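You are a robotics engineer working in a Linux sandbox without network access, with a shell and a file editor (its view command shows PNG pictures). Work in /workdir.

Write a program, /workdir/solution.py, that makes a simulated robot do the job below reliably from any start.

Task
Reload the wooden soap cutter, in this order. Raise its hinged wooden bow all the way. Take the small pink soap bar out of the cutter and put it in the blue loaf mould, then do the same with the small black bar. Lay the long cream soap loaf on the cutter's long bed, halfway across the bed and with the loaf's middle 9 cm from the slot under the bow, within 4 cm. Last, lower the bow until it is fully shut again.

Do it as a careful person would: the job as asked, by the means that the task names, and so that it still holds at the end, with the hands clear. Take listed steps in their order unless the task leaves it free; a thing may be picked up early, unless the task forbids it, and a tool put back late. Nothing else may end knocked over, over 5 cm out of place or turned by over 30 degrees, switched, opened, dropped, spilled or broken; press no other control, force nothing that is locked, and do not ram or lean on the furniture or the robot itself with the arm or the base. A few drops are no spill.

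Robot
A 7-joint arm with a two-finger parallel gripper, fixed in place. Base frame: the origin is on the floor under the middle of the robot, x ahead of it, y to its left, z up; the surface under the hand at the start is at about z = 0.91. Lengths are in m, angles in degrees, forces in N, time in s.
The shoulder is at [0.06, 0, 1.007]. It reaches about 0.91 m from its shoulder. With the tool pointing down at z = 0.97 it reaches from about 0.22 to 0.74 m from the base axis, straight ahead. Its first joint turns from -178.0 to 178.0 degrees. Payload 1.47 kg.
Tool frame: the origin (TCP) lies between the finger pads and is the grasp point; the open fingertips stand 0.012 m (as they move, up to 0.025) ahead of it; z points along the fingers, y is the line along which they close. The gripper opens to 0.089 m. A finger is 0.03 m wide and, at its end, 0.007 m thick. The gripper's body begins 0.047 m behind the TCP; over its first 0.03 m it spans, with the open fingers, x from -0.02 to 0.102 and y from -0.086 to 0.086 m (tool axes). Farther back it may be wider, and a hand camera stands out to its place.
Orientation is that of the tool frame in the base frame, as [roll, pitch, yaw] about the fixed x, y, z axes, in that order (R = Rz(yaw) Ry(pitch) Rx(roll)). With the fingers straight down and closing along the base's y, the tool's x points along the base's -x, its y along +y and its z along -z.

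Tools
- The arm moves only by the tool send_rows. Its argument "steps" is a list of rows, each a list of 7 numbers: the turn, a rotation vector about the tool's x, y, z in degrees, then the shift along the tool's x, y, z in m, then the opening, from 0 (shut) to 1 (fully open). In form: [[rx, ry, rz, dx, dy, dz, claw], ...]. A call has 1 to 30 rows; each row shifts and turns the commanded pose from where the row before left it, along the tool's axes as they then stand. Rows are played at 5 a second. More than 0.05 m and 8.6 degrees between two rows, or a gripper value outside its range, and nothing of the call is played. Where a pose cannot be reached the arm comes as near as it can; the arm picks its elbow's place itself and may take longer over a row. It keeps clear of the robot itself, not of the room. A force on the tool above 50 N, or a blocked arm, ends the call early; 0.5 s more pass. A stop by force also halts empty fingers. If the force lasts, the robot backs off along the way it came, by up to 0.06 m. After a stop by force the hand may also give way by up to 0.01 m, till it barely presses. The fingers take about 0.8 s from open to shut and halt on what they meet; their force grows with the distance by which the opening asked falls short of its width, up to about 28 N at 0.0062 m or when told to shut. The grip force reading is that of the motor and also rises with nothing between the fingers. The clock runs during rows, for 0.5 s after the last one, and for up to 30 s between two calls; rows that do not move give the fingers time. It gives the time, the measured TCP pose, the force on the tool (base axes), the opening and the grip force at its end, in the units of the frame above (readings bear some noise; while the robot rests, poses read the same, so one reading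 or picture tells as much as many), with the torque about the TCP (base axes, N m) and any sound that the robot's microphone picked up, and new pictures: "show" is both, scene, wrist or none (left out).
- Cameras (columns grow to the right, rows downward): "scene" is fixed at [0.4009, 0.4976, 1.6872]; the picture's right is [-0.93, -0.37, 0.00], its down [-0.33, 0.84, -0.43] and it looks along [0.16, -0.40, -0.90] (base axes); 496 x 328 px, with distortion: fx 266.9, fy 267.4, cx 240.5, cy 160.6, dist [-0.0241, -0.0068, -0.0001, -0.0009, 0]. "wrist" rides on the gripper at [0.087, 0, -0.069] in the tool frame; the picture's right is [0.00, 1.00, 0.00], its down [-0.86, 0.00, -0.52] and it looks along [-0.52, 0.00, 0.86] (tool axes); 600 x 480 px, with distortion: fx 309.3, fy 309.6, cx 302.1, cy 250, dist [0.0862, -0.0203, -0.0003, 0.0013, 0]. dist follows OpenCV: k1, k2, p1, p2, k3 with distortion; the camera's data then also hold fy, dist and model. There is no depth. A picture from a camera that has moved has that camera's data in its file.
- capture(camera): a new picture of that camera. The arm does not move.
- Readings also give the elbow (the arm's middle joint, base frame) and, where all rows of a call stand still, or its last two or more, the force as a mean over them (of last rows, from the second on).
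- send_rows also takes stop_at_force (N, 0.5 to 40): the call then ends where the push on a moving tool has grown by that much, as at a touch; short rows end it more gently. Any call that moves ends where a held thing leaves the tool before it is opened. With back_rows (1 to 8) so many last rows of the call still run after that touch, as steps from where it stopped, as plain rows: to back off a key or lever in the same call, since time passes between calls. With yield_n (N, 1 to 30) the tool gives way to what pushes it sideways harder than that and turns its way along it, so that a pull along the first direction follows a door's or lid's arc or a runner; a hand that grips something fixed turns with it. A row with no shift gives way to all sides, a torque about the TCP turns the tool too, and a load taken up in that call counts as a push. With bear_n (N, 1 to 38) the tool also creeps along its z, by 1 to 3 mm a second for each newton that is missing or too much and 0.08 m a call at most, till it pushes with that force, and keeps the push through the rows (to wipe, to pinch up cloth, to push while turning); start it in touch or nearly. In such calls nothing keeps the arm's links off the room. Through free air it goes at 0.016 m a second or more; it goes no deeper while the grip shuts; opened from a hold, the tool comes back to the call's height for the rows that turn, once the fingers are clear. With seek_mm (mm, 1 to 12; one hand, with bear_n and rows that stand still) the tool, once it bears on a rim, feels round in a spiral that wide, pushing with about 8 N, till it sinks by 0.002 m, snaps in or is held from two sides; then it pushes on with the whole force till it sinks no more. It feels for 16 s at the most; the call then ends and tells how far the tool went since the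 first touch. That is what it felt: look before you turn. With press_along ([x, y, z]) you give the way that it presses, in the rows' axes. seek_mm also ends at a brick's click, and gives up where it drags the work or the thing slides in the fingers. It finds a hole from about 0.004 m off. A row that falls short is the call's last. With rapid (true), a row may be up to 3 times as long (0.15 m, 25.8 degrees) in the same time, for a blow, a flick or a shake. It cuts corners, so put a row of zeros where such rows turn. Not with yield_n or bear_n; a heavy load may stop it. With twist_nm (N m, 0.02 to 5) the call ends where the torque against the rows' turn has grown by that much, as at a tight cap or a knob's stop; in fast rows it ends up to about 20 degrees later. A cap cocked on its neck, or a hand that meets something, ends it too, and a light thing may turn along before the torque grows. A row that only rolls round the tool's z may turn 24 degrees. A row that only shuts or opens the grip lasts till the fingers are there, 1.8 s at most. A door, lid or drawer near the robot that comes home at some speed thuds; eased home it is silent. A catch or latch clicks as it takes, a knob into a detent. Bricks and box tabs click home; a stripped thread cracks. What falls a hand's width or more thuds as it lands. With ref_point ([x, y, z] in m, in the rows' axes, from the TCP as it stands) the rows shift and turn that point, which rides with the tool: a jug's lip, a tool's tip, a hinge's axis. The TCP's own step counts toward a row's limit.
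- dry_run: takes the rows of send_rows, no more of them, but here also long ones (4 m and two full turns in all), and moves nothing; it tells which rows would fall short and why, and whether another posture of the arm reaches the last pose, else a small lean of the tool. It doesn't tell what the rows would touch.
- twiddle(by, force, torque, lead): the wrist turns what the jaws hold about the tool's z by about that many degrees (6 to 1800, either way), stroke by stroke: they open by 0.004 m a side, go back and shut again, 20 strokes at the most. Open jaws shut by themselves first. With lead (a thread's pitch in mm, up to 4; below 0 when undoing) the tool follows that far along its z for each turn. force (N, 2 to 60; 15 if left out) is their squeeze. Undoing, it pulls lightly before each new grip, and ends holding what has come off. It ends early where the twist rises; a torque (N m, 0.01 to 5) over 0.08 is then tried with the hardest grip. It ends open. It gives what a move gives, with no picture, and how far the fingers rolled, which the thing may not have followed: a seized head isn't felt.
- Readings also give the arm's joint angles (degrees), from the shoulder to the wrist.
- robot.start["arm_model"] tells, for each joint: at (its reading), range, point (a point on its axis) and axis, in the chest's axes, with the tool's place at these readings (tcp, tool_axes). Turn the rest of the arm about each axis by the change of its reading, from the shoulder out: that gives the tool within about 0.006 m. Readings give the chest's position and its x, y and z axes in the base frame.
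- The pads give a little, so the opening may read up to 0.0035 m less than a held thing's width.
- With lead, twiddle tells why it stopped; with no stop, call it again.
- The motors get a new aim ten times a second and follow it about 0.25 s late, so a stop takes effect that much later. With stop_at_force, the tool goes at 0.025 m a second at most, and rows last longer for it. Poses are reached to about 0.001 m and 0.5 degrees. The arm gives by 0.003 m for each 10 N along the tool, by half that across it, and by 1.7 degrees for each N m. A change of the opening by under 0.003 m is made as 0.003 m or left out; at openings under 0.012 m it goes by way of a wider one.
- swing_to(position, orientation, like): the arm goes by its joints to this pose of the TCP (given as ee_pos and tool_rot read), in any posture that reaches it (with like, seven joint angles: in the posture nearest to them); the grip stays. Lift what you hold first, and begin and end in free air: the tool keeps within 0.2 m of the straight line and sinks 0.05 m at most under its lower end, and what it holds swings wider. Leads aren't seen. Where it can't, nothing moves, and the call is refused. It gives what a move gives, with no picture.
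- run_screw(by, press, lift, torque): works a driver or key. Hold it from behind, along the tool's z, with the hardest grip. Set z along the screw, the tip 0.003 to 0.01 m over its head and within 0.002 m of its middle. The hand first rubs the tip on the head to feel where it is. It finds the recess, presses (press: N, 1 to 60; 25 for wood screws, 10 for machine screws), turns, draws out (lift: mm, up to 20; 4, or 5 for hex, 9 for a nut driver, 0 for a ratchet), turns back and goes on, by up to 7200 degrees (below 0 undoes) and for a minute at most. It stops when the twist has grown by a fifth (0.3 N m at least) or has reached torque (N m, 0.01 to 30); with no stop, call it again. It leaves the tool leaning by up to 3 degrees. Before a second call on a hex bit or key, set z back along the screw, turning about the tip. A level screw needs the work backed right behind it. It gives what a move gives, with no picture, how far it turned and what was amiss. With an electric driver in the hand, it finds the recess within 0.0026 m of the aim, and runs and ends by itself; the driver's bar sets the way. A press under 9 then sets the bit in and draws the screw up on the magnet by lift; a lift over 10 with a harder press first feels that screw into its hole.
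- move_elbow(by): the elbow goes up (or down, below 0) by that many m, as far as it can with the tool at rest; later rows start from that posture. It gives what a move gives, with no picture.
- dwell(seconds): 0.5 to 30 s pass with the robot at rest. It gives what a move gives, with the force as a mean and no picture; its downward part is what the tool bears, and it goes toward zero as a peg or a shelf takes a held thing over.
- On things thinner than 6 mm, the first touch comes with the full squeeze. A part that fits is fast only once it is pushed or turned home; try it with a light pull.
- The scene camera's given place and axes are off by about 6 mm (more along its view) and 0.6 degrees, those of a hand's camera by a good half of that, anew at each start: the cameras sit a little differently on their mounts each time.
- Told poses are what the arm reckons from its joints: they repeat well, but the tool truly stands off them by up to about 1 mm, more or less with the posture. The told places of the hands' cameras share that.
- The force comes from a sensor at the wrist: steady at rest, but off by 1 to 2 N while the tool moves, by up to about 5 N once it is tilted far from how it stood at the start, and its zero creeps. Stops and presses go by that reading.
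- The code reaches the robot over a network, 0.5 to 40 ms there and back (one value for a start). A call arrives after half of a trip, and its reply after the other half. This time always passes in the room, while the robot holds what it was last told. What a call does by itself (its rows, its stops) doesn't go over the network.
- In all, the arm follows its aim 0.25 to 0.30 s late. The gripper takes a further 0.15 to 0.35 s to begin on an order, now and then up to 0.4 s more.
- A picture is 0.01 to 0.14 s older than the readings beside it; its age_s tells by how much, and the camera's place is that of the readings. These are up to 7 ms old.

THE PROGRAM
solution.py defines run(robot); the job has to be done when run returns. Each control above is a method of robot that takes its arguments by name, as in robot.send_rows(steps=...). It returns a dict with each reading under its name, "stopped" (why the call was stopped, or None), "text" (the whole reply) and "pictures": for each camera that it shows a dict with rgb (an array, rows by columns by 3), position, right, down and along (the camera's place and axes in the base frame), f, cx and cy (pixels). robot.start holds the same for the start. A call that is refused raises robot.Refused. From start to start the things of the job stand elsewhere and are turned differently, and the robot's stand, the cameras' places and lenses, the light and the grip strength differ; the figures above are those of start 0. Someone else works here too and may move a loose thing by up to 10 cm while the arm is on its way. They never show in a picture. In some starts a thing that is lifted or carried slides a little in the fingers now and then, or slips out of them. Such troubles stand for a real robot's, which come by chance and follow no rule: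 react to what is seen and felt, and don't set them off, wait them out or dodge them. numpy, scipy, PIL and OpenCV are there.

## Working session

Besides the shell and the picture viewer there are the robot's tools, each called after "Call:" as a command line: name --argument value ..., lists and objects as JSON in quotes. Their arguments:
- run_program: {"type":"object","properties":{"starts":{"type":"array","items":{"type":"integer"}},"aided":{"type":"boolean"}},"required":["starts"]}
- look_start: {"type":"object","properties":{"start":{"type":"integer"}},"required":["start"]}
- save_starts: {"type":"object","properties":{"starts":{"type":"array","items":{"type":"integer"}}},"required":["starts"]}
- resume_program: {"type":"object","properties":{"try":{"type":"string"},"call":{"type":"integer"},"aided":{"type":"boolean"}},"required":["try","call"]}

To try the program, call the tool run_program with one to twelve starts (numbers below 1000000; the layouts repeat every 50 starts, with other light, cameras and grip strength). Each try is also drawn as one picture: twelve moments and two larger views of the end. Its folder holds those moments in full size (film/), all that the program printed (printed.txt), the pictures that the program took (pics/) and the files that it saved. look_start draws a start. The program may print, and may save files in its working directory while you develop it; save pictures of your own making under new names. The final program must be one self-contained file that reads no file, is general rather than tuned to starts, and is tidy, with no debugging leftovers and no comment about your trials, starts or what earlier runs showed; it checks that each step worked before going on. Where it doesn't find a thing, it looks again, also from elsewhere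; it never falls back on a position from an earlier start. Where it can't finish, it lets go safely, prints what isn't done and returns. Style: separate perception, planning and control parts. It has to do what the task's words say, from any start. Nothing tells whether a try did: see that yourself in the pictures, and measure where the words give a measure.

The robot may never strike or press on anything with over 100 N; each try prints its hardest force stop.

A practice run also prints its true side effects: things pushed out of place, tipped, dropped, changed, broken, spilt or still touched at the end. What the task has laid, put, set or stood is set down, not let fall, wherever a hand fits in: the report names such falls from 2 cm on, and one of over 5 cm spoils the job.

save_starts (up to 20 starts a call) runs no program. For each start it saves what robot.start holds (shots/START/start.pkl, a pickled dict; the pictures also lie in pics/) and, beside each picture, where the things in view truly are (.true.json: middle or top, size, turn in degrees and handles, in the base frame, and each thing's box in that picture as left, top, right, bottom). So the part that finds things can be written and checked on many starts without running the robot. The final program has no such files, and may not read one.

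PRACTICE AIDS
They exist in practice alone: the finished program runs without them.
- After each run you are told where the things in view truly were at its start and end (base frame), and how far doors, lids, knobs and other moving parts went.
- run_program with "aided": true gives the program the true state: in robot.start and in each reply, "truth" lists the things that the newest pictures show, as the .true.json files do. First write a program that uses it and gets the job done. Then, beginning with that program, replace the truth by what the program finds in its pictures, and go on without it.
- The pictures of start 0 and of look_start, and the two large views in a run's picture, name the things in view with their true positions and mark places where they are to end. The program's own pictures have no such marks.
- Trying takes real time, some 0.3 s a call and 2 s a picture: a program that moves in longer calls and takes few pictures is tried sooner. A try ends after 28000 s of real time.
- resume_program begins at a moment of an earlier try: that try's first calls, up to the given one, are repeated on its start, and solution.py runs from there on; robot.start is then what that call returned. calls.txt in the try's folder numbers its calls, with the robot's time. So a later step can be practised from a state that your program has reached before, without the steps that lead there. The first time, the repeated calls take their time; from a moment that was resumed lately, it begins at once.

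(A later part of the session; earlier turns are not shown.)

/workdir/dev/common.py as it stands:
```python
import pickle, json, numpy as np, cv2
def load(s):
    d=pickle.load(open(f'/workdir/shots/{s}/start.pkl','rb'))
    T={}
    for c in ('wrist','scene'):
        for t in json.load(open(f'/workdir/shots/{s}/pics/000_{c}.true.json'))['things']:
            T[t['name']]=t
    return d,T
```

View /workdir/view/wrists0.png

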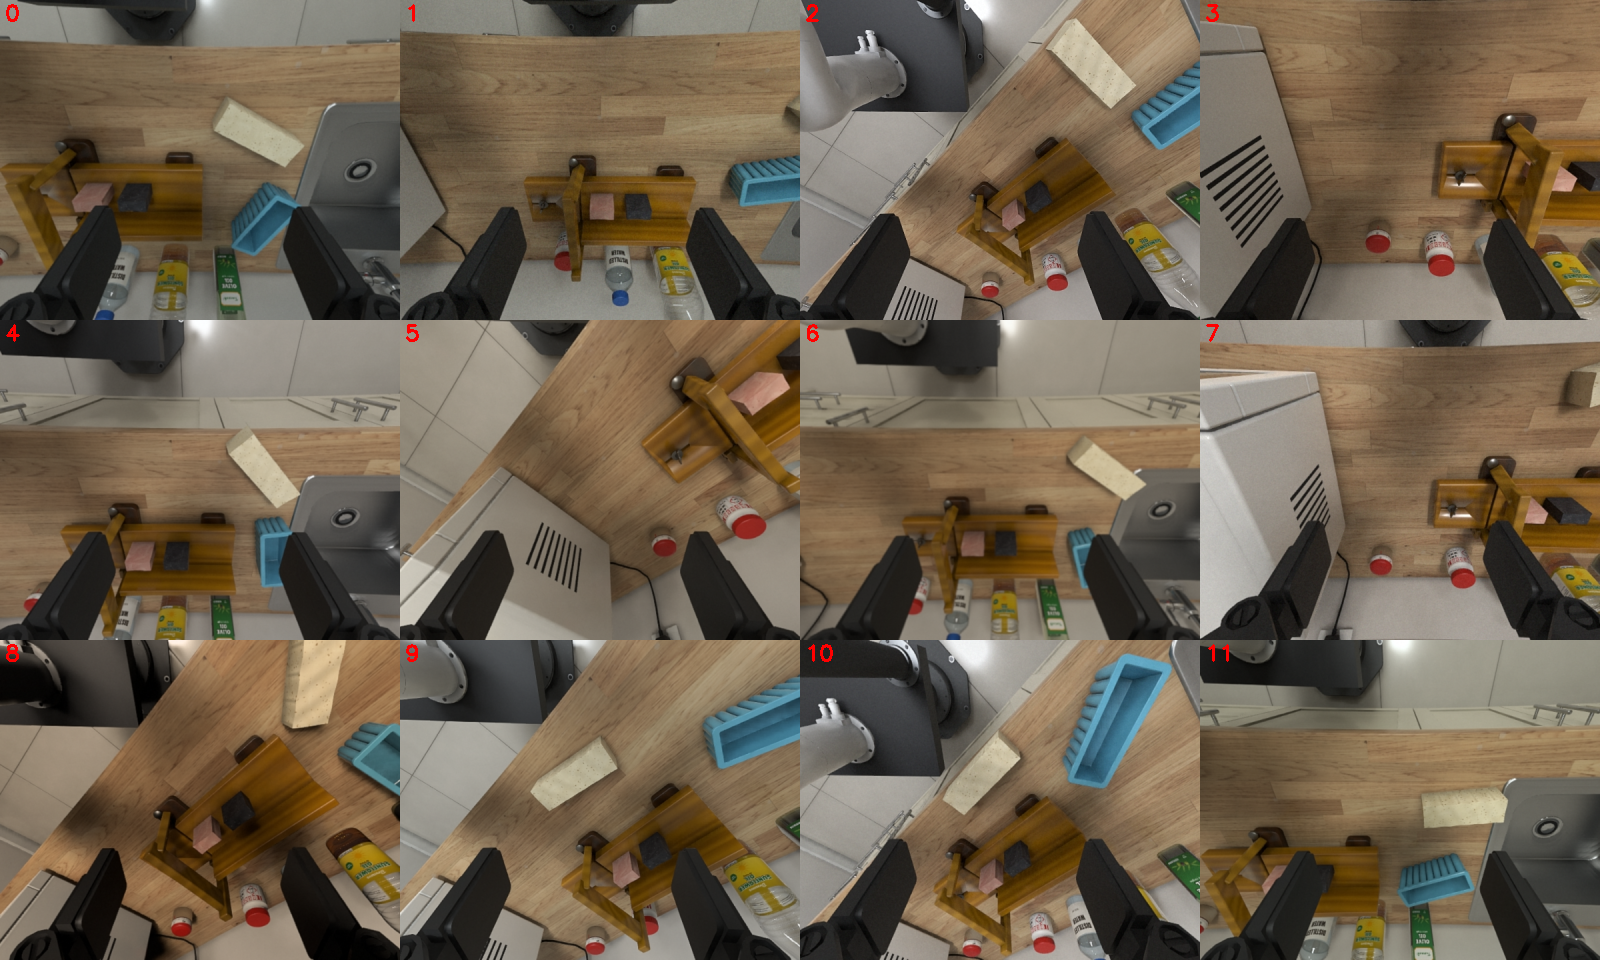

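```bash
cd /workdir; cat > dev/explore1.py <<'E'
import numpy as np, pickle
from scipy.spatial.transform import Rotation as Rot
def pose(r): return np.array(r['ee_pos'],float), Rot.from_euler('xyz',r['tool_rot'],degrees=True).as_matrix()
class A:
    def __init__(s,robot): s.r=robot; s.last=robot.start; s.claw=1.0; s.log=[]
    def go(s,p,R,step=0.04,ang=7,show='none',**kw):
        p0,R0=pose(s.last)
        rv=Rot.from_matrix(R0.T@R).as_rotvec()
        n=int(max(1,np.ceil(np.linalg.norm(p-p0)/step),np.ceil(np.degrees(np.linalg.norm(rv))/ang)))
        rows=[]
        for i in range(n):
            Ri=R0@Rot.from_rotvec(rv*i/n).as_matrix()
            rows.append([*map(float,np.degrees(rv/n)),*map(float,Ri.T@(p-p0)/n),s.claw])
        while rows:
            s.last=s.r.send_rows(steps=rows[:30],show=show if len(rows)<=30 else 'none',**kw); rows=rows[30:]
        p1,R1=pose(s.last)
        print('go err',np.round(p1-p,4),np.round(np.degrees(Rot.from_matrix(R.T@R1).as_rotvec()),2),s.last['stopped'],s.last['joint angles'])
        if show!='none': s.log.append(s.last)
def look(cam,target,yaw):
    # tool pose whose camera is at cam and looks at target
    a=np.array(target)-cam; a/=np.linalg.norm(a)
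    r=np.array([-np.sin(yaw),np.cos(yaw),0]); r-=a*(a@r); r/=np.linalg.norm(r)
    d=np.cross(a,r)
    C=np.c_[r,d,a]; Ct=np.c_[[0,1,0],[-0.8553,0,-0.5181],[-0.5181,0,0.8553]]
    R=C@Ct.T; R=Rot.from_matrix(R).as_matrix()
    return cam-R@np.array([0.087,0,-0.069]),R
def run(robot):
    a=A(robot)
    print(robot.start['truth'])
    T={t['name']:t for t in robot.start['truth']} if isinstance(robot.start['truth'],list) else {t['name']:t for t in robot.start['truth']['things']}
    o=np.array(T['cutter bow']['pivot']); 
    V=[((-0.2,0.06,0.32),(-0.09,0.06,0),0),
       ((-0.2,-0.01,0.27),(-0.09,-0.01,0.05),0),
       ((-0.33,0.0,0.17),(-0.1,0.0,0.05),0),
       ((-0.28,0.15,0.2),(-0.08,0.0,0.05),-0.5),
       ((-0.1,0.24,0.2),(-0.07,0.0,0.05),-1.57),
       ((-0.1,0.3,0.3),(-0.07,0.08,0.0),-1.57),
       ((-0.2,0.15,0.3),(-0.09,0.15,0),0),
       ((-0.25,-0.15,0.25),(-0.08,0.0,0.05),0.7),
       ((-0.1,-0.2,0.26),(-0.07,0.0,0.05),1.4),
       ((-0.2,0.06,0.32),(-0.09,0.06,0),0),
       ((-0.15,0.38,0.3),(-0.06,0.38,0),0),
       ]
    for c,t,y in V:
        p,R=look(o+np.array(c),o+np.array(t),y)
        print(np.round(p,3))
        a.go(p,R,show='both')
    print(a.last['text'])
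    print(robot.dry_run(steps=[[0,0,0,-0.6,0,0,1]]))
    pickle.dump(a.log,open('log.pkl','wb'))
E
cp dev/explore1.py solution.py
```

```text
(no output)
```

Call:
run_program --starts '[0]' --aided true

```text
start 0: the program ran to its end; ended at 23 s after 12 calls; force stops 0; side effects: none; picture: runs/004_start0/film.png
truly, at the start (base frame, m): cutter bow middle [0.499, -0.015, 1.029], turned to -0.0 degrees (shut 0.0, open 68.0); pink clay soap bar middle [0.484, 0.042, 0.985], turned 180.0 degrees; silicone loaf mould middle [0.579, 0.395, 0.945], turned -27.0 degrees; charcoal soap bar middle [0.484, 0.122, 0.985], turned 180.0 degrees; oat soap loaf middle [0.364, 0.355, 0.939], turned -118.0 degrees; soap cutter bed top [0.484, 0.042, 0.956], turned -90.0 degrees; wooden soap cutter middle [0.495, 0.058, 0.968], turned -90.0 degrees
truly, at the end (base frame, m): cutter bow middle [0.499, -0.015, 1.029], turned to -0.0 degrees (shut 0.0, open 68.0); pink clay soap bar middle [0.484, 0.042, 0.985], turned 180.0 degrees; silicone loaf mould middle [0.579, 0.395, 0.945], turned -27.0 degrees; charcoal soap bar middle [0.484, 0.122, 0.985], turned 180.0 degrees; oat soap loaf middle [0.364, 0.355, 0.939], turned -118.0 degrees; soap cutter bed top [0.484, 0.042, 0.956], turned -90.0 degrees; lid middle [0.75, 0.32, 1.191], turned -90.0 degrees; lid middle [0.75, 0.18, 1.177], turned -90.0 degrees; wooden soap cutter middle [0.495, 0.058, 0.968], turned -90.0 degrees; olive oil bottle middle [0.75, 0.32, 1.054], turned -90.0 degrees; sunflower oil bottle middle [0.75, 0.18, 1.046], turned -90.0 degrees; distilled water bottle middle [0.75, 0.04, 0.995], turned -90.0 degrees
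truly, parts that move: cutter bow turns from 0 (shut) to 68 (open) degrees: -0 at the start, -0 to -0 on the way, -0 at the end; wing nut turns from 0 (shut) to 360 (open) degrees: 0 at the start, 0 to 0 on the way, 0 at the end; dial turns from 0 (shut) to 355 (open) degrees: 0 at the start, 0 to 0 on the way, 0 at the end
38.9, 126.8, -125.2]
elbow: [0.2701, 0.0359, 1.215]
out of reach, approached as far as the arm can: row 7 (row 7: joint 1 at its end (1 is at the shoulder); short by 0.032 m and 0.0 degrees)
joints allow a turn about the tool's z of: [300.0, -50.0]
chest position: [0.0001, -0.0001, 1.0069]
chest axes: [[1.0, -0.0001, 0.0], [0.0001, 1.0, 0.0], [0.0, 0.0, 1.0]]
{'stopped': None, 'text': 'would fall short: row 1 (row 1: joint 1 at its end (1 is at the shoulder); short by 0.598 m and 0.0 degrees; no clear posture reaches the last pose from here)', 'would fall short': 'row 1 (row 1: joint 1 at its end (1 is at the shoulder); short by 0.598 m and 0.0 degrees; no clear posture reaches the last pose from here)', 'truth': [{'name': 'cutter bow', 'centre': [0.499, -0.015, 1.029], 'handles': [[0.43, -0.021, 1.05]], 'moves': 'turns', 'axis': [0.0, 1.0, 0.0], 'pivot': [0.584, -0.011, 0.95], 'now': -0.0, 'shut_open': [0.0, 68.0]}, {'name': 'pink clay soap bar', 'centre': [0.484, 0.042, 0.985], 'size': [0.025, 0.052, 0.058], 'yaw': 180.0, 'tilt': 0, 'foot_top_z': [0.956, 1.014]}, {'name': 'silicone loaf mould', 'centre': [0.579, 0.395, 0.945], 'size': [0.18, 0.072, 0.07], 'yaw': -27.0, 'tilt': 0, 'foot_top_z': [0.91, 0.98]}, {'name': 'charcoal soap bar', 'centre': [0.484, 0.122, 0.985], 'size': [0.025, 0.052, 0.058], 'yaw': 180.0, 'tilt': 0, 'foot_top_z': [0.956, 1.014]}, {'name': 'oat soap loaf', 'centre': [0.364, 0.355, 0.939], 'size': [0.158, 0.052, 0.058], 'yaw':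 -118.0, 'tilt': 0, 'foot_top_z': [0.91, 0.968]}, {'name': 'soap cutter bed', 'top': [0.484, 0.042, 0.956], 'size': [0.18, 0.072], 'yaw': -90.0}, {'name': 'lid', 'centre': [0.75, 0.32, 1.191], 'size': [0.033, 0.033, 0.02], 'yaw': -90.0, 'tilt': 0, 'foot_top_z': [1.181, 1.201]}, {'name': 'lid', 'centre': [0.75, 0.18, 1.177], 'size': [0.037, 0.037, 0.018], 'yaw': -90.0, 'tilt': 0, 'foot_top_z': [1.168, 1.186]}, {'name': 'wooden soap cutter', 'centre': [0.495, 0.058, 0.968], 'size': [0.393, 0.211, 0.116], 'yaw': -90.0, 'tilt': 0, 'foot_top_z': [0.91, 1.026]}, {'name': 'olive oil bottle', 'centre': [0.75, 0.32, 1.054], 'size': [0.062, 0.062, 0.288], 'yaw': -90.0, 'tilt': 0, 'foot_top_z': [0.91, 1.198]}, {'name': 'sunflower oil bottle', 'centre': [0.75, 0.18, 1.046], 'size': [0.08, 0.08, 0.273], 'yaw': -90.0, 'tilt': 0, 'foot_top_z': [0.91, 1.183]}, {'name': 'distilled water bottle', 'centre': [0.75, 0.04, 0.995], 'size': [0.072, 0.072, 0.17], 'yaw': -90.0, 'tilt': 0, 'foot_top_z': [0.91, 1.08]}], 'pictures': {}}
```

```bash
cd /workdir; ls runs/004_start0 runs/004_start0/*/; cut -c1-250 runs/004_start0/printed.txt; cat runs/004_start0/calls.txt | cut -c1-200
```

```text
runs/004_start0:
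calls.txt
film
film.png
log.pkl
pics
printed.txt
solution.py

runs/004_start0/film/:
00_0s.png
01_2s.png
02_3s.png
03_5s.png
04_7s.png
05_9s.png
06_13s.png
07_17s.png
08_18s.png
09_21s.png
10_23s.png
11_23s.png

runs/004_start0/pics/:
000_scene.json
000_scene.png
000_wrist.json
000_wrist.png
001_scene.json
001_scene.png
001_wrist.json
001_wrist.png
002_scene.json
002_scene.png
002_wrist.json
002_wrist.png
003_scene.json
003_scene.png
003_wrist.json
003_wrist.png
004_scene.json
004_scene.png
004_wrist.json
004_wrist.png
005_scene.json
005_scene.png
005_wrist.json
005_wrist.png
006_scene.json
006_scene.png
006_wrist.json
006_wrist.png
007_scene.json
007_scene.png
007_wrist.json
007_wrist.png
008_scene.json
008_scene.png
008_wrist.json
008_wrist.png
009_scene.json
009_scene.png
009_wrist.json
009_wrist.png
010_scene.json
010_scene.png
010_wrist.json
010_wrist.png
011_scene.json
011_scene.png
011_wrist.json
011_wrist.png
[{'name': 'cutter bow', 'centre': [0.499, -0.015, 1.029], 'handles': [[0.43, -0.021, 1.05]], 'moves': 'turns', 'axis': [0.0, 1.0, 0.0], 'pivot': [0.584, -0.011, 0.95], 'now': -0.0, 'shut_open': [0.0, 68.0]}, {'name': 'pink clay soap bar', 'centre': [
[0.454 0.049 1.184]
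go err [ 0.0004 -0.0003 -0.    ] [-0.08  0.07 -0.1 ] None [30.8, 0.3, -24.9, 78.7, 1.6, 113.2, -173.7]
[ 0.465 -0.021  1.144]
go err [-0.001  -0.0002  0.0001] [-0.01 -0.04  0.1 ] None [48.1, -12.1, -43.9, 95.7, -8.0, 97.7, -175.4]
[ 0.364 -0.011  1.106]
go err [ 0.0005  0.0006 -0.0005] [ 0.35 -0.26 -0.08] None [33.8, -66.4, -19.7, 148.5, -31.5, 67.7, -154.5]
[0.393 0.076 1.13 ]
go err [ 0.0001 -0.0003  0.0009] [-0.19  0.29 -0.17] None [26.0, -36.4, 2.8, 128.6, -24.7, 78.6, -115.1]
[0.495 0.121 1.128]
go err [-0.0004 -0.0002 -0.0002] [ 0.14 -0.21 -0.07] None [16.9, -0.1, 12.7, 93.4, -25.9, 95.4, -65.3]
[0.492 0.196 1.189]
go err [0.0003 0.0003 0.    ] [-0.17  0.21  0.24] None [16.1, 3.2, 12.3, 76.9, -6.8, 98.6, -65.1]
[0.456 0.139 1.166]
go err [ 0.0001 -0.0006  0.0009] [-0.16  0.03 -0.2 ] None [9.6, 1.8, 7.6, 80.3, 3.3, 108.5, -162.1]
[ 0.412 -0.093  1.16 ]
go err [-0.001  -0.0008  0.0011] [0.23 0.17 0.14] None [99.8, -84.7, -31.3, 107.1, -58.4, 124.6, -175.2]
[ 0.499 -0.112  1.162]
go err [-0.065   0.014  -0.0016] [ 7.45 -3.4  28.63] None [133.2, -94.5, -9.7, 97.5, -78.4, 154.0, -175.2]
[0.454 0.049 1.184]
go err [-0.0005  0.0004  0.0008] [ 0.16 -0.43  0.2 ] None [147.0, -70.0, -37.0, 69.9, -64.4, 151.6, -113.0]
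[0.501 0.369 1.161]
go err [-0.0161 -0.1029  0.0076] [-0.03 -0.71 -0.29] None [175.6, -44.0, -94.6, 44.7, -38.9, 126.8, -125.2]
t: 22.8
ee_pos: [0.4848, 0.2661, 1.169]
tool_rot: [179.9, -13.8, -179.7]
wrist_force: [0.0, -0.2, 0.2]
ft_torque: [0.02, -0.01, -0.02]
grip_width: 0.0889
grip_force: 0.0
joint angles: [175.6, -44.0, -94.6, 44.7, -38.9, 126.8, -125.2]
elbow: [0.2701, 0.0359, 1.215]
out of reach, approached as far as the arm can: row 7 (row 7: joint 1 at its end (1 is at the shoulder); short by 0.032 m and 0.0 degrees)
joints allow a turn about the tool's z of: [300.0, -50.0]
chest position: [0.0001, -0.0001, 1.0069]
chest axes: [[1.0, -0.0001, 0.0], [0.0001, 1.0, 0.0], [0.0, 0.0, 1.0]]
{'stopped': None, 'text': 'would fall short: row 1 (row 1: joint 1 at its end (1 is at the shoulder); short by 0.598 m and 0.0 degrees; no clear posture reaches the last pose from here)', 'would fall short': 'row 1 (row 1: joint 1 at its end (1 is at
1 2.0 s send_rows
2 3.3 s send_rows
3 5.0 s send_rows
4 6.8 s send_rows
5 8.9 s send_rows
6 10.3 s send_rows
7 13.4 s send_rows
8 16.5 s send_rows
9 18.2 s send_rows
10 20.6 s send_rows
11 22.8 s send_rows
12 22.8 s dry_run
```

View /workdir/runs/004_start0/film.png

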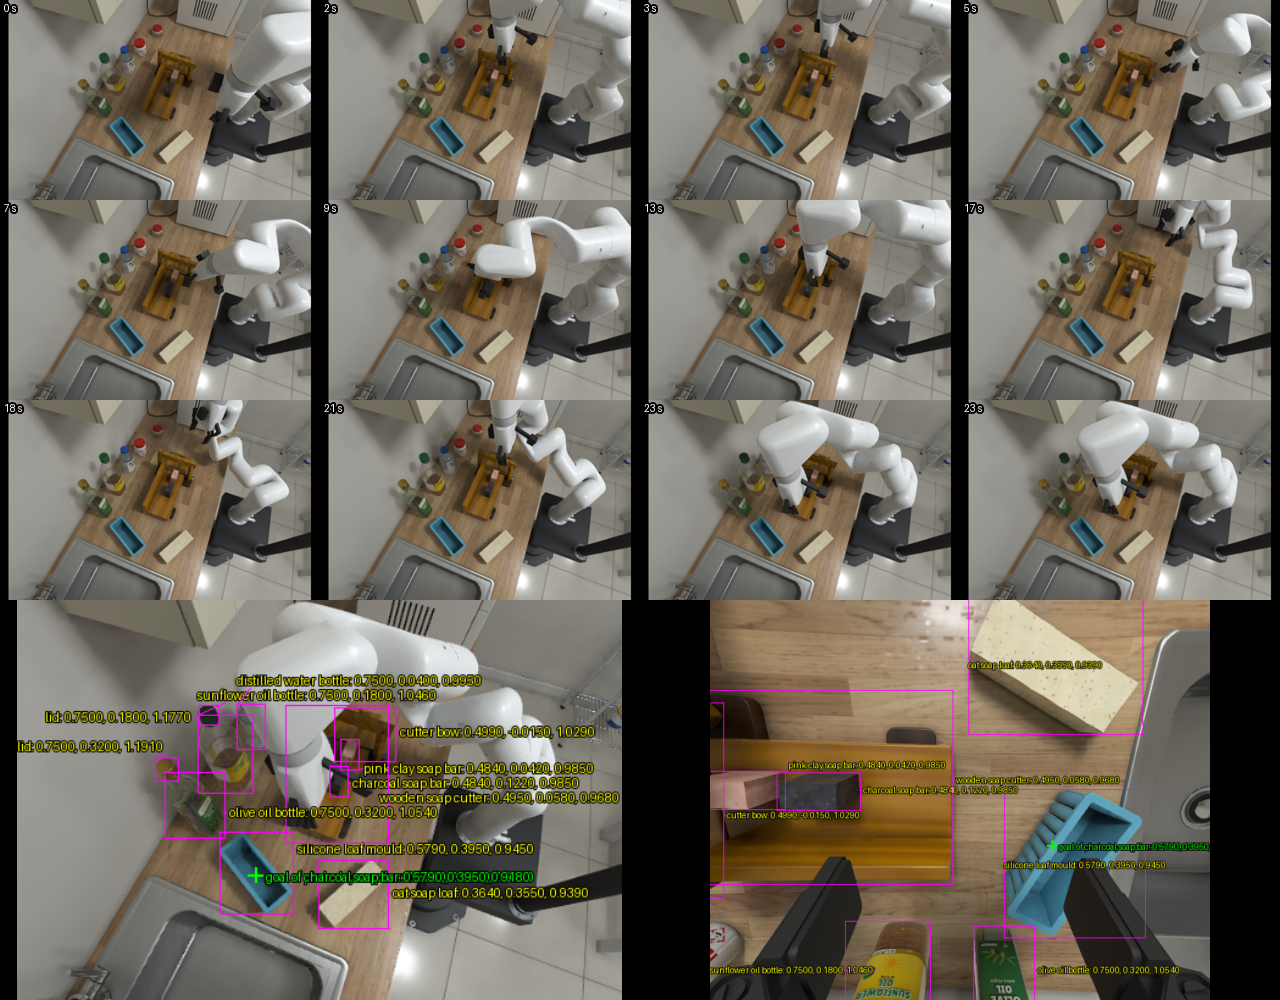

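```bash
cd /workdir; python3 -c "
import cv2,numpy as np
ims=[cv2.imread(f'runs/004_start0/pics/{i:03d}_wrist.png') for i in range(1,10)]
cv2.imwrite('view/a.png',np.vstack([np.hstack(ims[i:i+3]) for i in range(0,9,3)]))"
```

```text
(no output)
```

View /workdir/view/a.png

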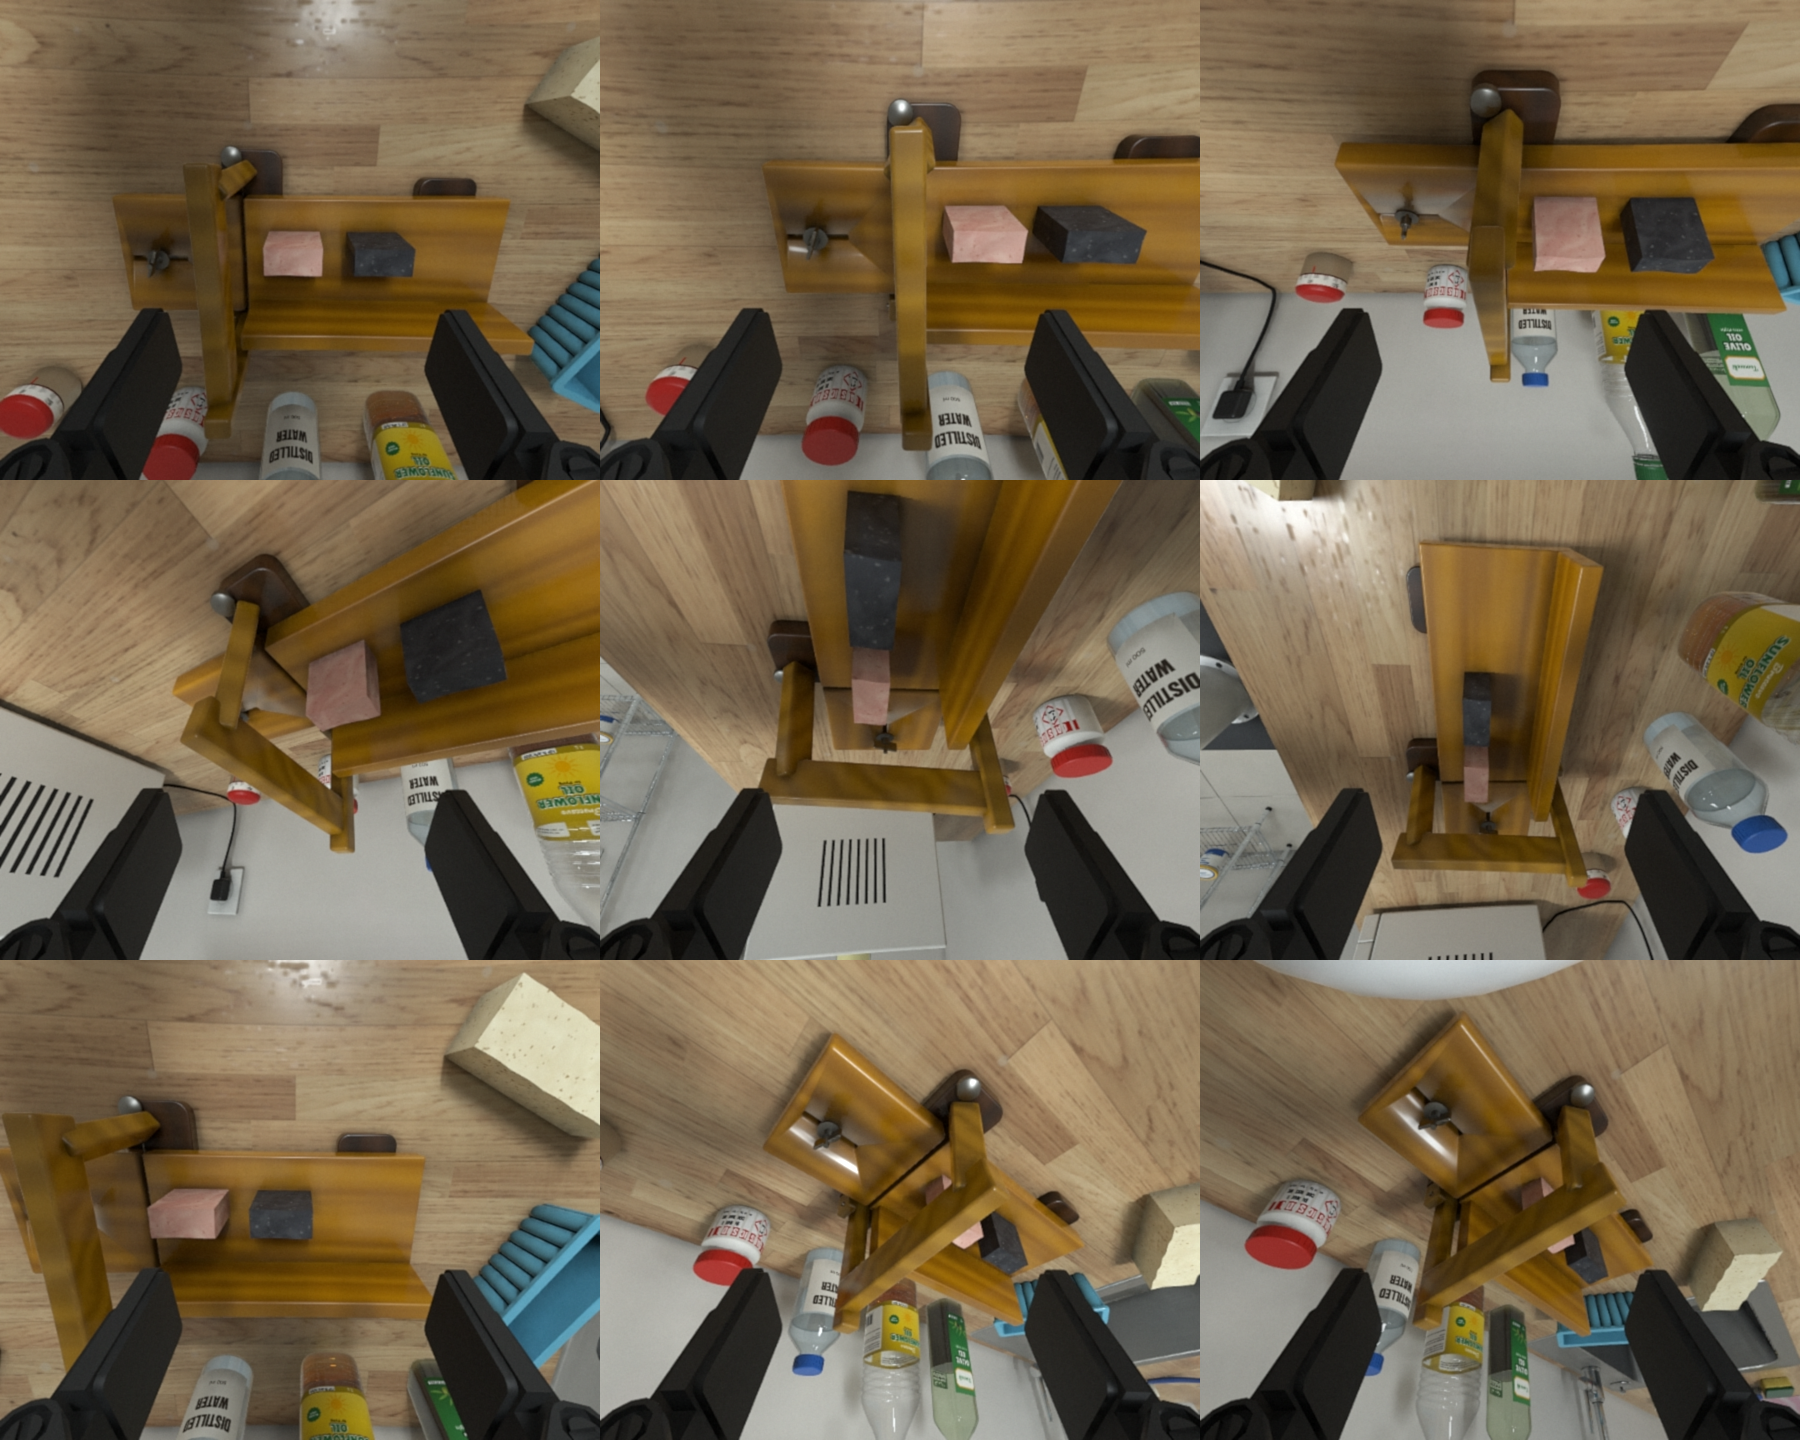

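```bash
cd /workdir; cat >> dev/common.py <<'E'
def loadpic(run,i,cam='wrist'):
    p=json.load(open(f'/workdir/runs/{run}/pics/{i:03d}_{cam}.json'))
    for k in ('position','right','down','along','dist'): p[k]=np.array(p[k],float)
    p['rgb']=cv2.imread(f'/workdir/runs/{run}/pics/{i:03d}_{cam}.png')[:,:,::-1].copy()
    return p
def KD(p): return np.array([[p['f'],0,p['cx']],[0,p['fy'],p['cy']],[0,0,1]]),np.array(p['dist'],float)
def proj(p,P):
    R=np.array([p['right'],p['down'],p['along']]); K,D=KD(p)
    Q=(np.asarray(P,float).reshape(-1,3)-p['position'])@R.T
    return cv2.projectPoints(Q,np.zeros(3),np.zeros(3),K,D)[0].reshape(-1,2)
def ray(p,uv):
    R=np.array([p['right'],p['down'],p['along']]); K,D=KD(p)
    n=cv2.undistortPoints(np.asarray(uv,float).reshape(-1,1,2),K,D).reshape(-1,2)
    return np.c_[n,np.ones(len(n))]@R
def tri(obs):
    A=np.zeros((3,3));b=np.zeros(3)
    for p,uv in obs:
        d=ray(p,uv)[0]; d/=np.linalg.norm(d); M=np.eye(3)-np.outer(d,d); A+=M; b+=M@p['position']
    X=np.linalg.solve(A,b)
    return X,[np.round(proj(p,X)[0]-uv,1).tolist() for p,uv in obs]
def onz(p,uv,z):
    d=ray(p,uv); return p['position']+d*((z-p['position'][2])/d[:,2])[:,None]
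def crop(p,x0,y0,x1,y1,s=3,gamma=0.8):
    im=p['rgb'][y0:y1,x0:x1,::-1]; im=(255*(im/255.)**gamma).astype(np.uint8)
    im=cv2.resize(im,None,fx=s,fy=s,interpolation=cv2.INTER_CUBIC)
    for x in range((x0//20+1)*20,x1,20):
        cv2.line(im,(int((x-x0+.5)*s),0),(int((x-x0+.5)*s),8),(0,0,255),1); cv2.putText(im,str(x),(int((x-x0)*s)-10,20),0,0.35,(0,0,255),1)
    for y in range((y0//20+1)*20,y1,20):
        cv2.line(im,(0,int((y-y0+.5)*s)),(8,int((y-y0+.5)*s)),(0,0,255),1); cv2.putText(im,str(y),(10,int((y-y0)*s)+4),0,0.35,(0,0,255),1)
    return im
E
cd dev; python3 -c "
from common import *
cv2.imwrite('../view/a.png',crop(loadpic('004_start0',1),90,120,560,460,3))
cv2.imwrite('../view/b.png',crop(loadpic('004_start0',5),130,100,450,380,4))
"
```

```text
(no output)
```

View /workdir/view/a.png

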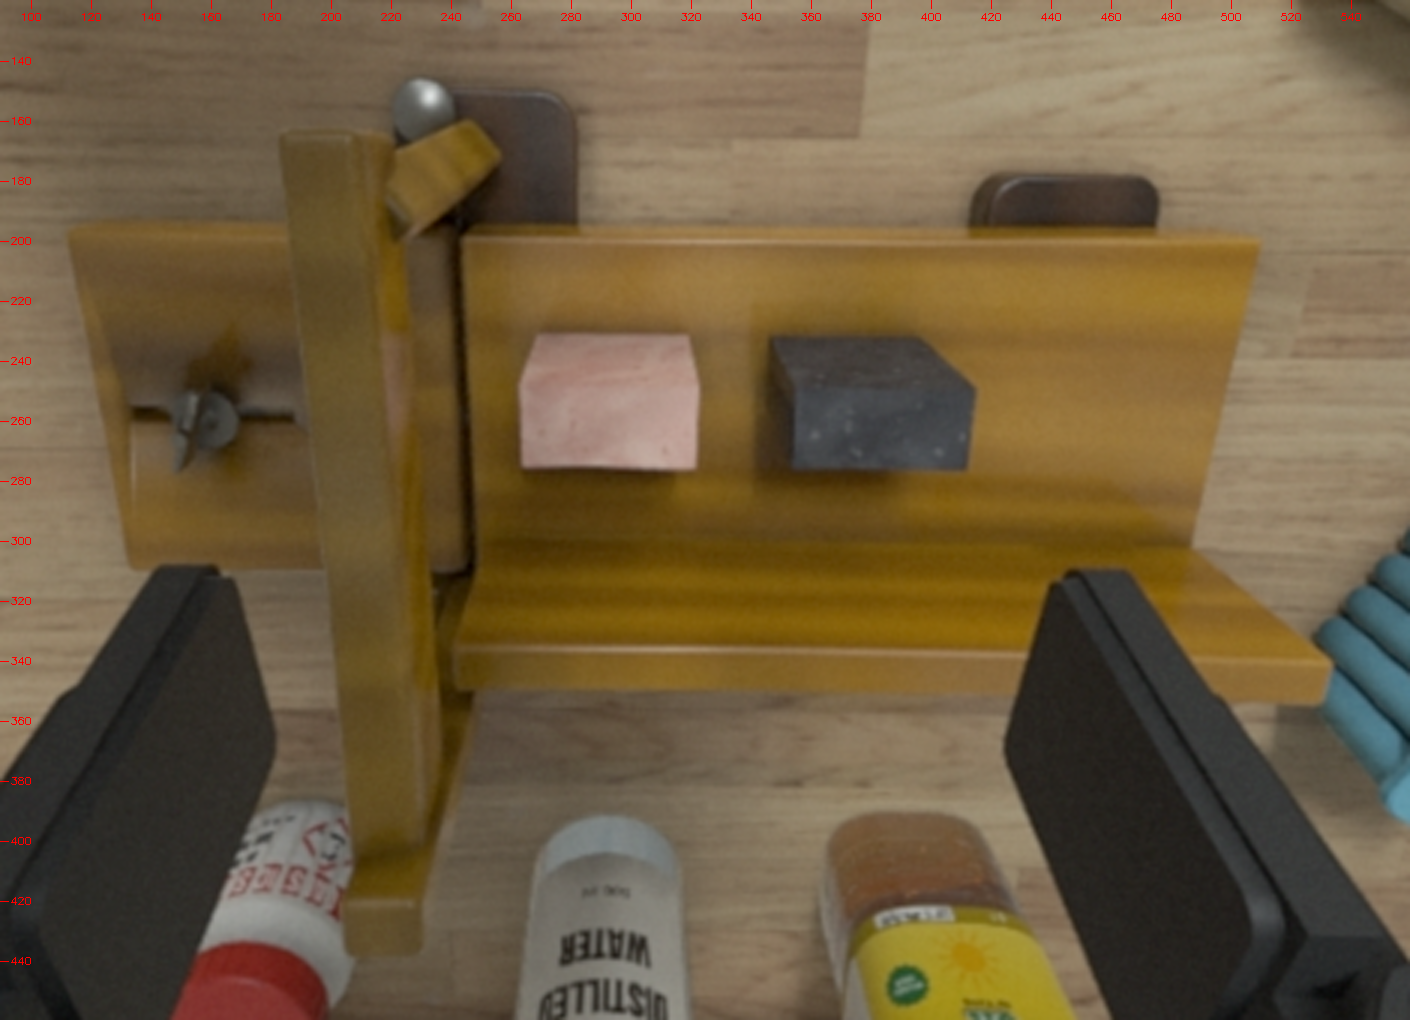

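View /workdir/view/b.png

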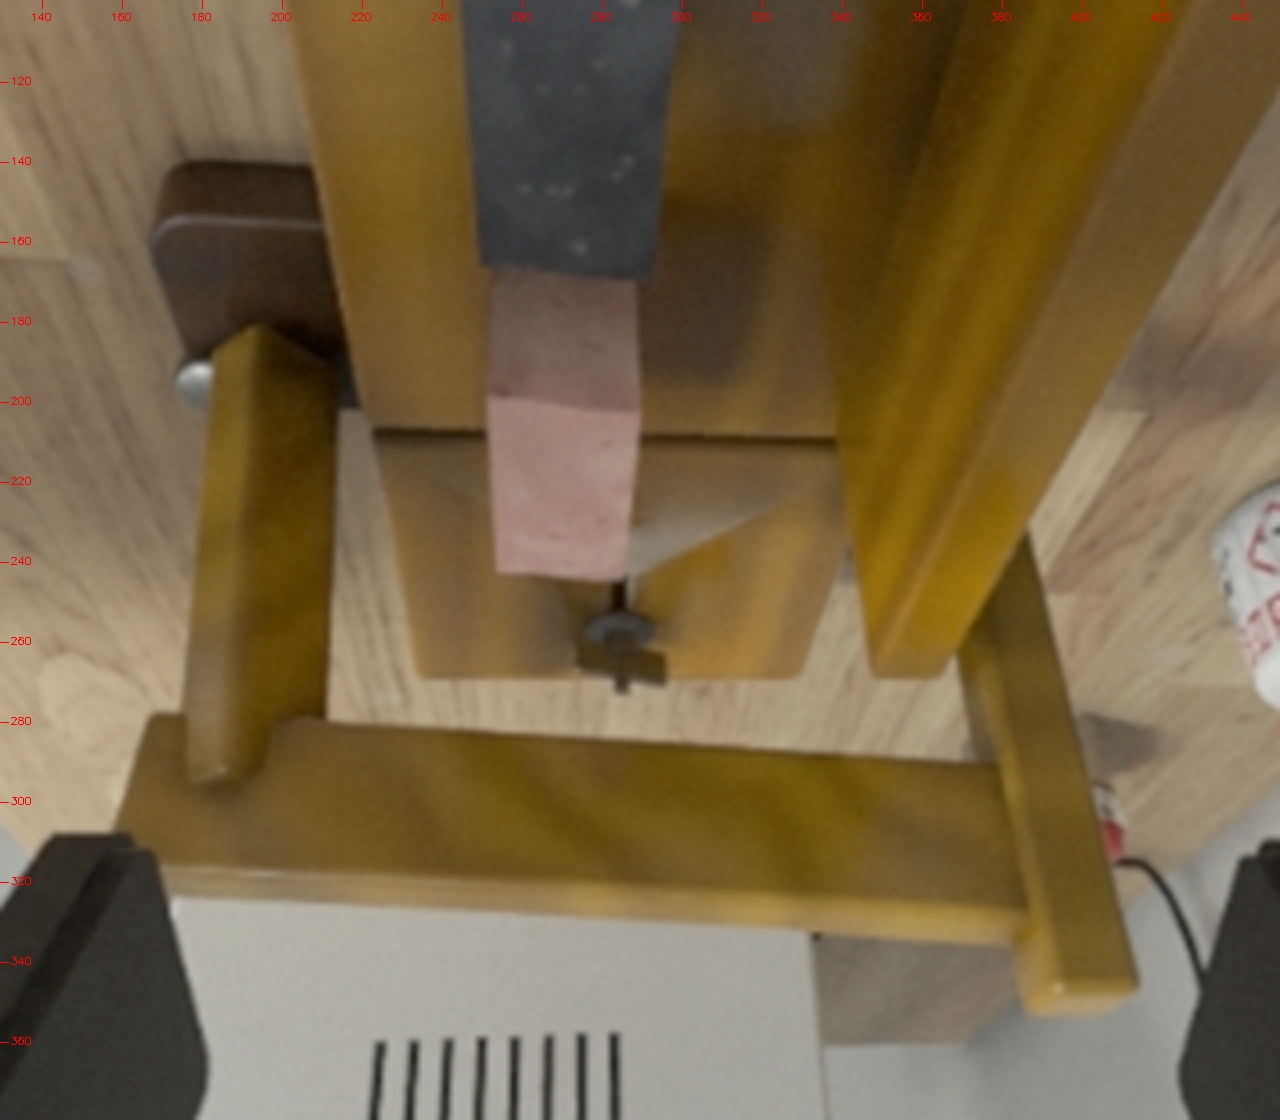

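```bash
cd /workdir/dev; python3 -c "
from common import *
np.set_printoptions(precision=4,suppress=True,linewidth=200)
P={i:loadpic('004_start0',i) for i in range(1,12)}
a=lambda X,Y:(P[1],np.array([90+X/3-.33,120+Y/3-.33]))
b=lambda X,Y:(P[5],np.array([130+X/4-.37,100+Y/4-.37]))
def m(X,Y):
    i=1+(Y//480)*3+X//600
    return (P[i],np.array([X%600,Y%480],float))
o=np.array([0.584,-0.011,0.95])
def T(n,*obs):
    X,e=tri(obs); print(n,X-o,e)
T('bar front bottom +y',a(392,137),b(150,715),m(1394,834))
T('bar front top +y',a(352,131),m(1391,862),m(921,124))
T('bar front top -y',a(281,132),m(893,126),m(182,738),m(1003,1188))
T('rear post top front +y',a(422,898),b(1025,985))
T('rear post top back +y',a(422,953),b(1138,985))
T('bar rear top +y',a(415,845),b(1022,912))
T('bar rear bottom +y',a(442,745),b(998,765))
T('fence top front slot',a(453,648),b(872,675))
T('fence top back slot',a(455,688),b(945,675))
T('bed front slot',a(463,238),b(372,428))
T('short front end',a(68,232),b(418,678))
T('short back end',a(130,568),b(803,678))
T('bed front end',a(1260,240),m(1420,544),m(425,1160))
T('bed back end',a(1192,548),m(1559,552),m(410,1262))
T('fence top front end',a(1332,660),m(1583,560))
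T('ball',a(423,110),m(902,112),m(1486,100),m(224,604),m(968,1087))
T('pink top',a(520,465),b(497,572))
T('pink top',a(697,468),b(640,410))
T('pink top',a(699,385),b(488,398))
T('pink top',a(522,466),b(627,580))
T('wingnut',a(205,425),b(618,630))
for n,q in dict(f1=a(1260,240),f2=a(463,238),f3=a(1192,548),f4=a(478,545),s1=a(68,232),s2=a(130,568),s3=a(468,572),pk1=a(538,335),pk2=a(688,335),bk1=a(768,338),bk2=a(918,338)).items(): print(n,onz(q[0],q[1],0.956)[0]-o)
"

```

```text
bar front bottom +y [-0.1852 -0.0005  0.0802] [[0.5, -3.3], [-3.1, 1.6], [4.5, -0.8]]
bar front top +y [-0.1863 -0.0012  0.113 ] [[-0.2, -0.3], [-0.5, -0.1], [-0.2, 1.6]]
bar front top -y [-0.1865 -0.0137  0.112 ] [[4.2, -1.3], [1.2, -0.9], [-2.8, 2.8], [-4.1, -0.8]]
rear post top front +y [-0.0108  0.0081  0.1425] [[0.1, -3.0], [2.1, 1.7]]
rear post top back +y [0.0104 0.0065 0.1411] [[0.0, 0.0], [0.0, -0.0]]
bar rear top +y [-0.0074  0.0022  0.1256] [[0.0, -0.2], [0.2, 0.1]]
bar rear bottom +y [-0.0079  0.0023  0.0925] [[-0.1, 2.7], [-2.2, -1.4]]
fence top front slot [-0.0305  0.0032  0.0728] [[0.1, -0.5], [0.5, 0.3]]
fence top back slot [-0.0145  0.0027  0.072 ] [[-0.0, 0.4], [-0.3, -0.2]]
bed front slot [-0.1448  0.0003  0.0024] [[-0.0, 0.1], [-0.1, -0.0]]
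short front end [-0.1457 -0.1306  0.0008] [[0.2, -0.6], [0.4, 0.2]]
short back end [-0.0161 -0.134  -0.0009] [[-0.1, 0.6], [-0.4, -0.3]]
bed front end [-0.1426  0.2674  0.0025] [[0.6, 0.5], [1.1, 0.6], [-0.1, -1.4]]
bed back end [-0.0295  0.2668  0.0027] [[0.1, -0.9], [0.1, -0.1], [-0.3, 0.9]]
fence top front end [-0.028   0.2699  0.0699] [[0.2, -0.6], [0.8, 0.4]]
ball [-0.185  -0.012  -0.0189] [[2.5, 0.3], [-2.1, 0.5], [-1.1, 0.1], [-0.9, -0.1], [0.7, 0.6]]
pink top [-0.102   0.03    0.0703] [[4.5, -12.6], [12.6, 7.7]]
pink top [-0.0858  0.0781  0.0618] [[0.1, -0.3], [0.4, 0.2]]
pink top [-0.1115  0.0783  0.0598] [[0.0, -0.1], [0.2, 0.1]]
pink top [-0.0859  0.025   0.0617] [[-0.0, 0.2], [-0.1, -0.1]]
wingnut [-0.0796 -0.0941  0.0048] [[0.6, -1.9], [1.5, 0.8]]
f1 [-0.1437  0.2644  0.006 ]
f2 [-0.1455  0.001   0.006 ]
f3 [-0.0301  0.2647  0.006 ]
f4 [-0.0294 -0.0001  0.006 ]
s1 [-0.146  -0.1278  0.006 ]
s2 [-0.0208 -0.1296  0.006 ]
s3 [-0.0179 -0.0045  0.006 ]
pk1 [-0.1117  0.0251  0.006 ]
pk2 [-0.1118  0.0778  0.006 ]
bk1 [-0.1107  0.1058  0.006 ]
bk2 [-0.1107  0.1579  0.006 ]
```

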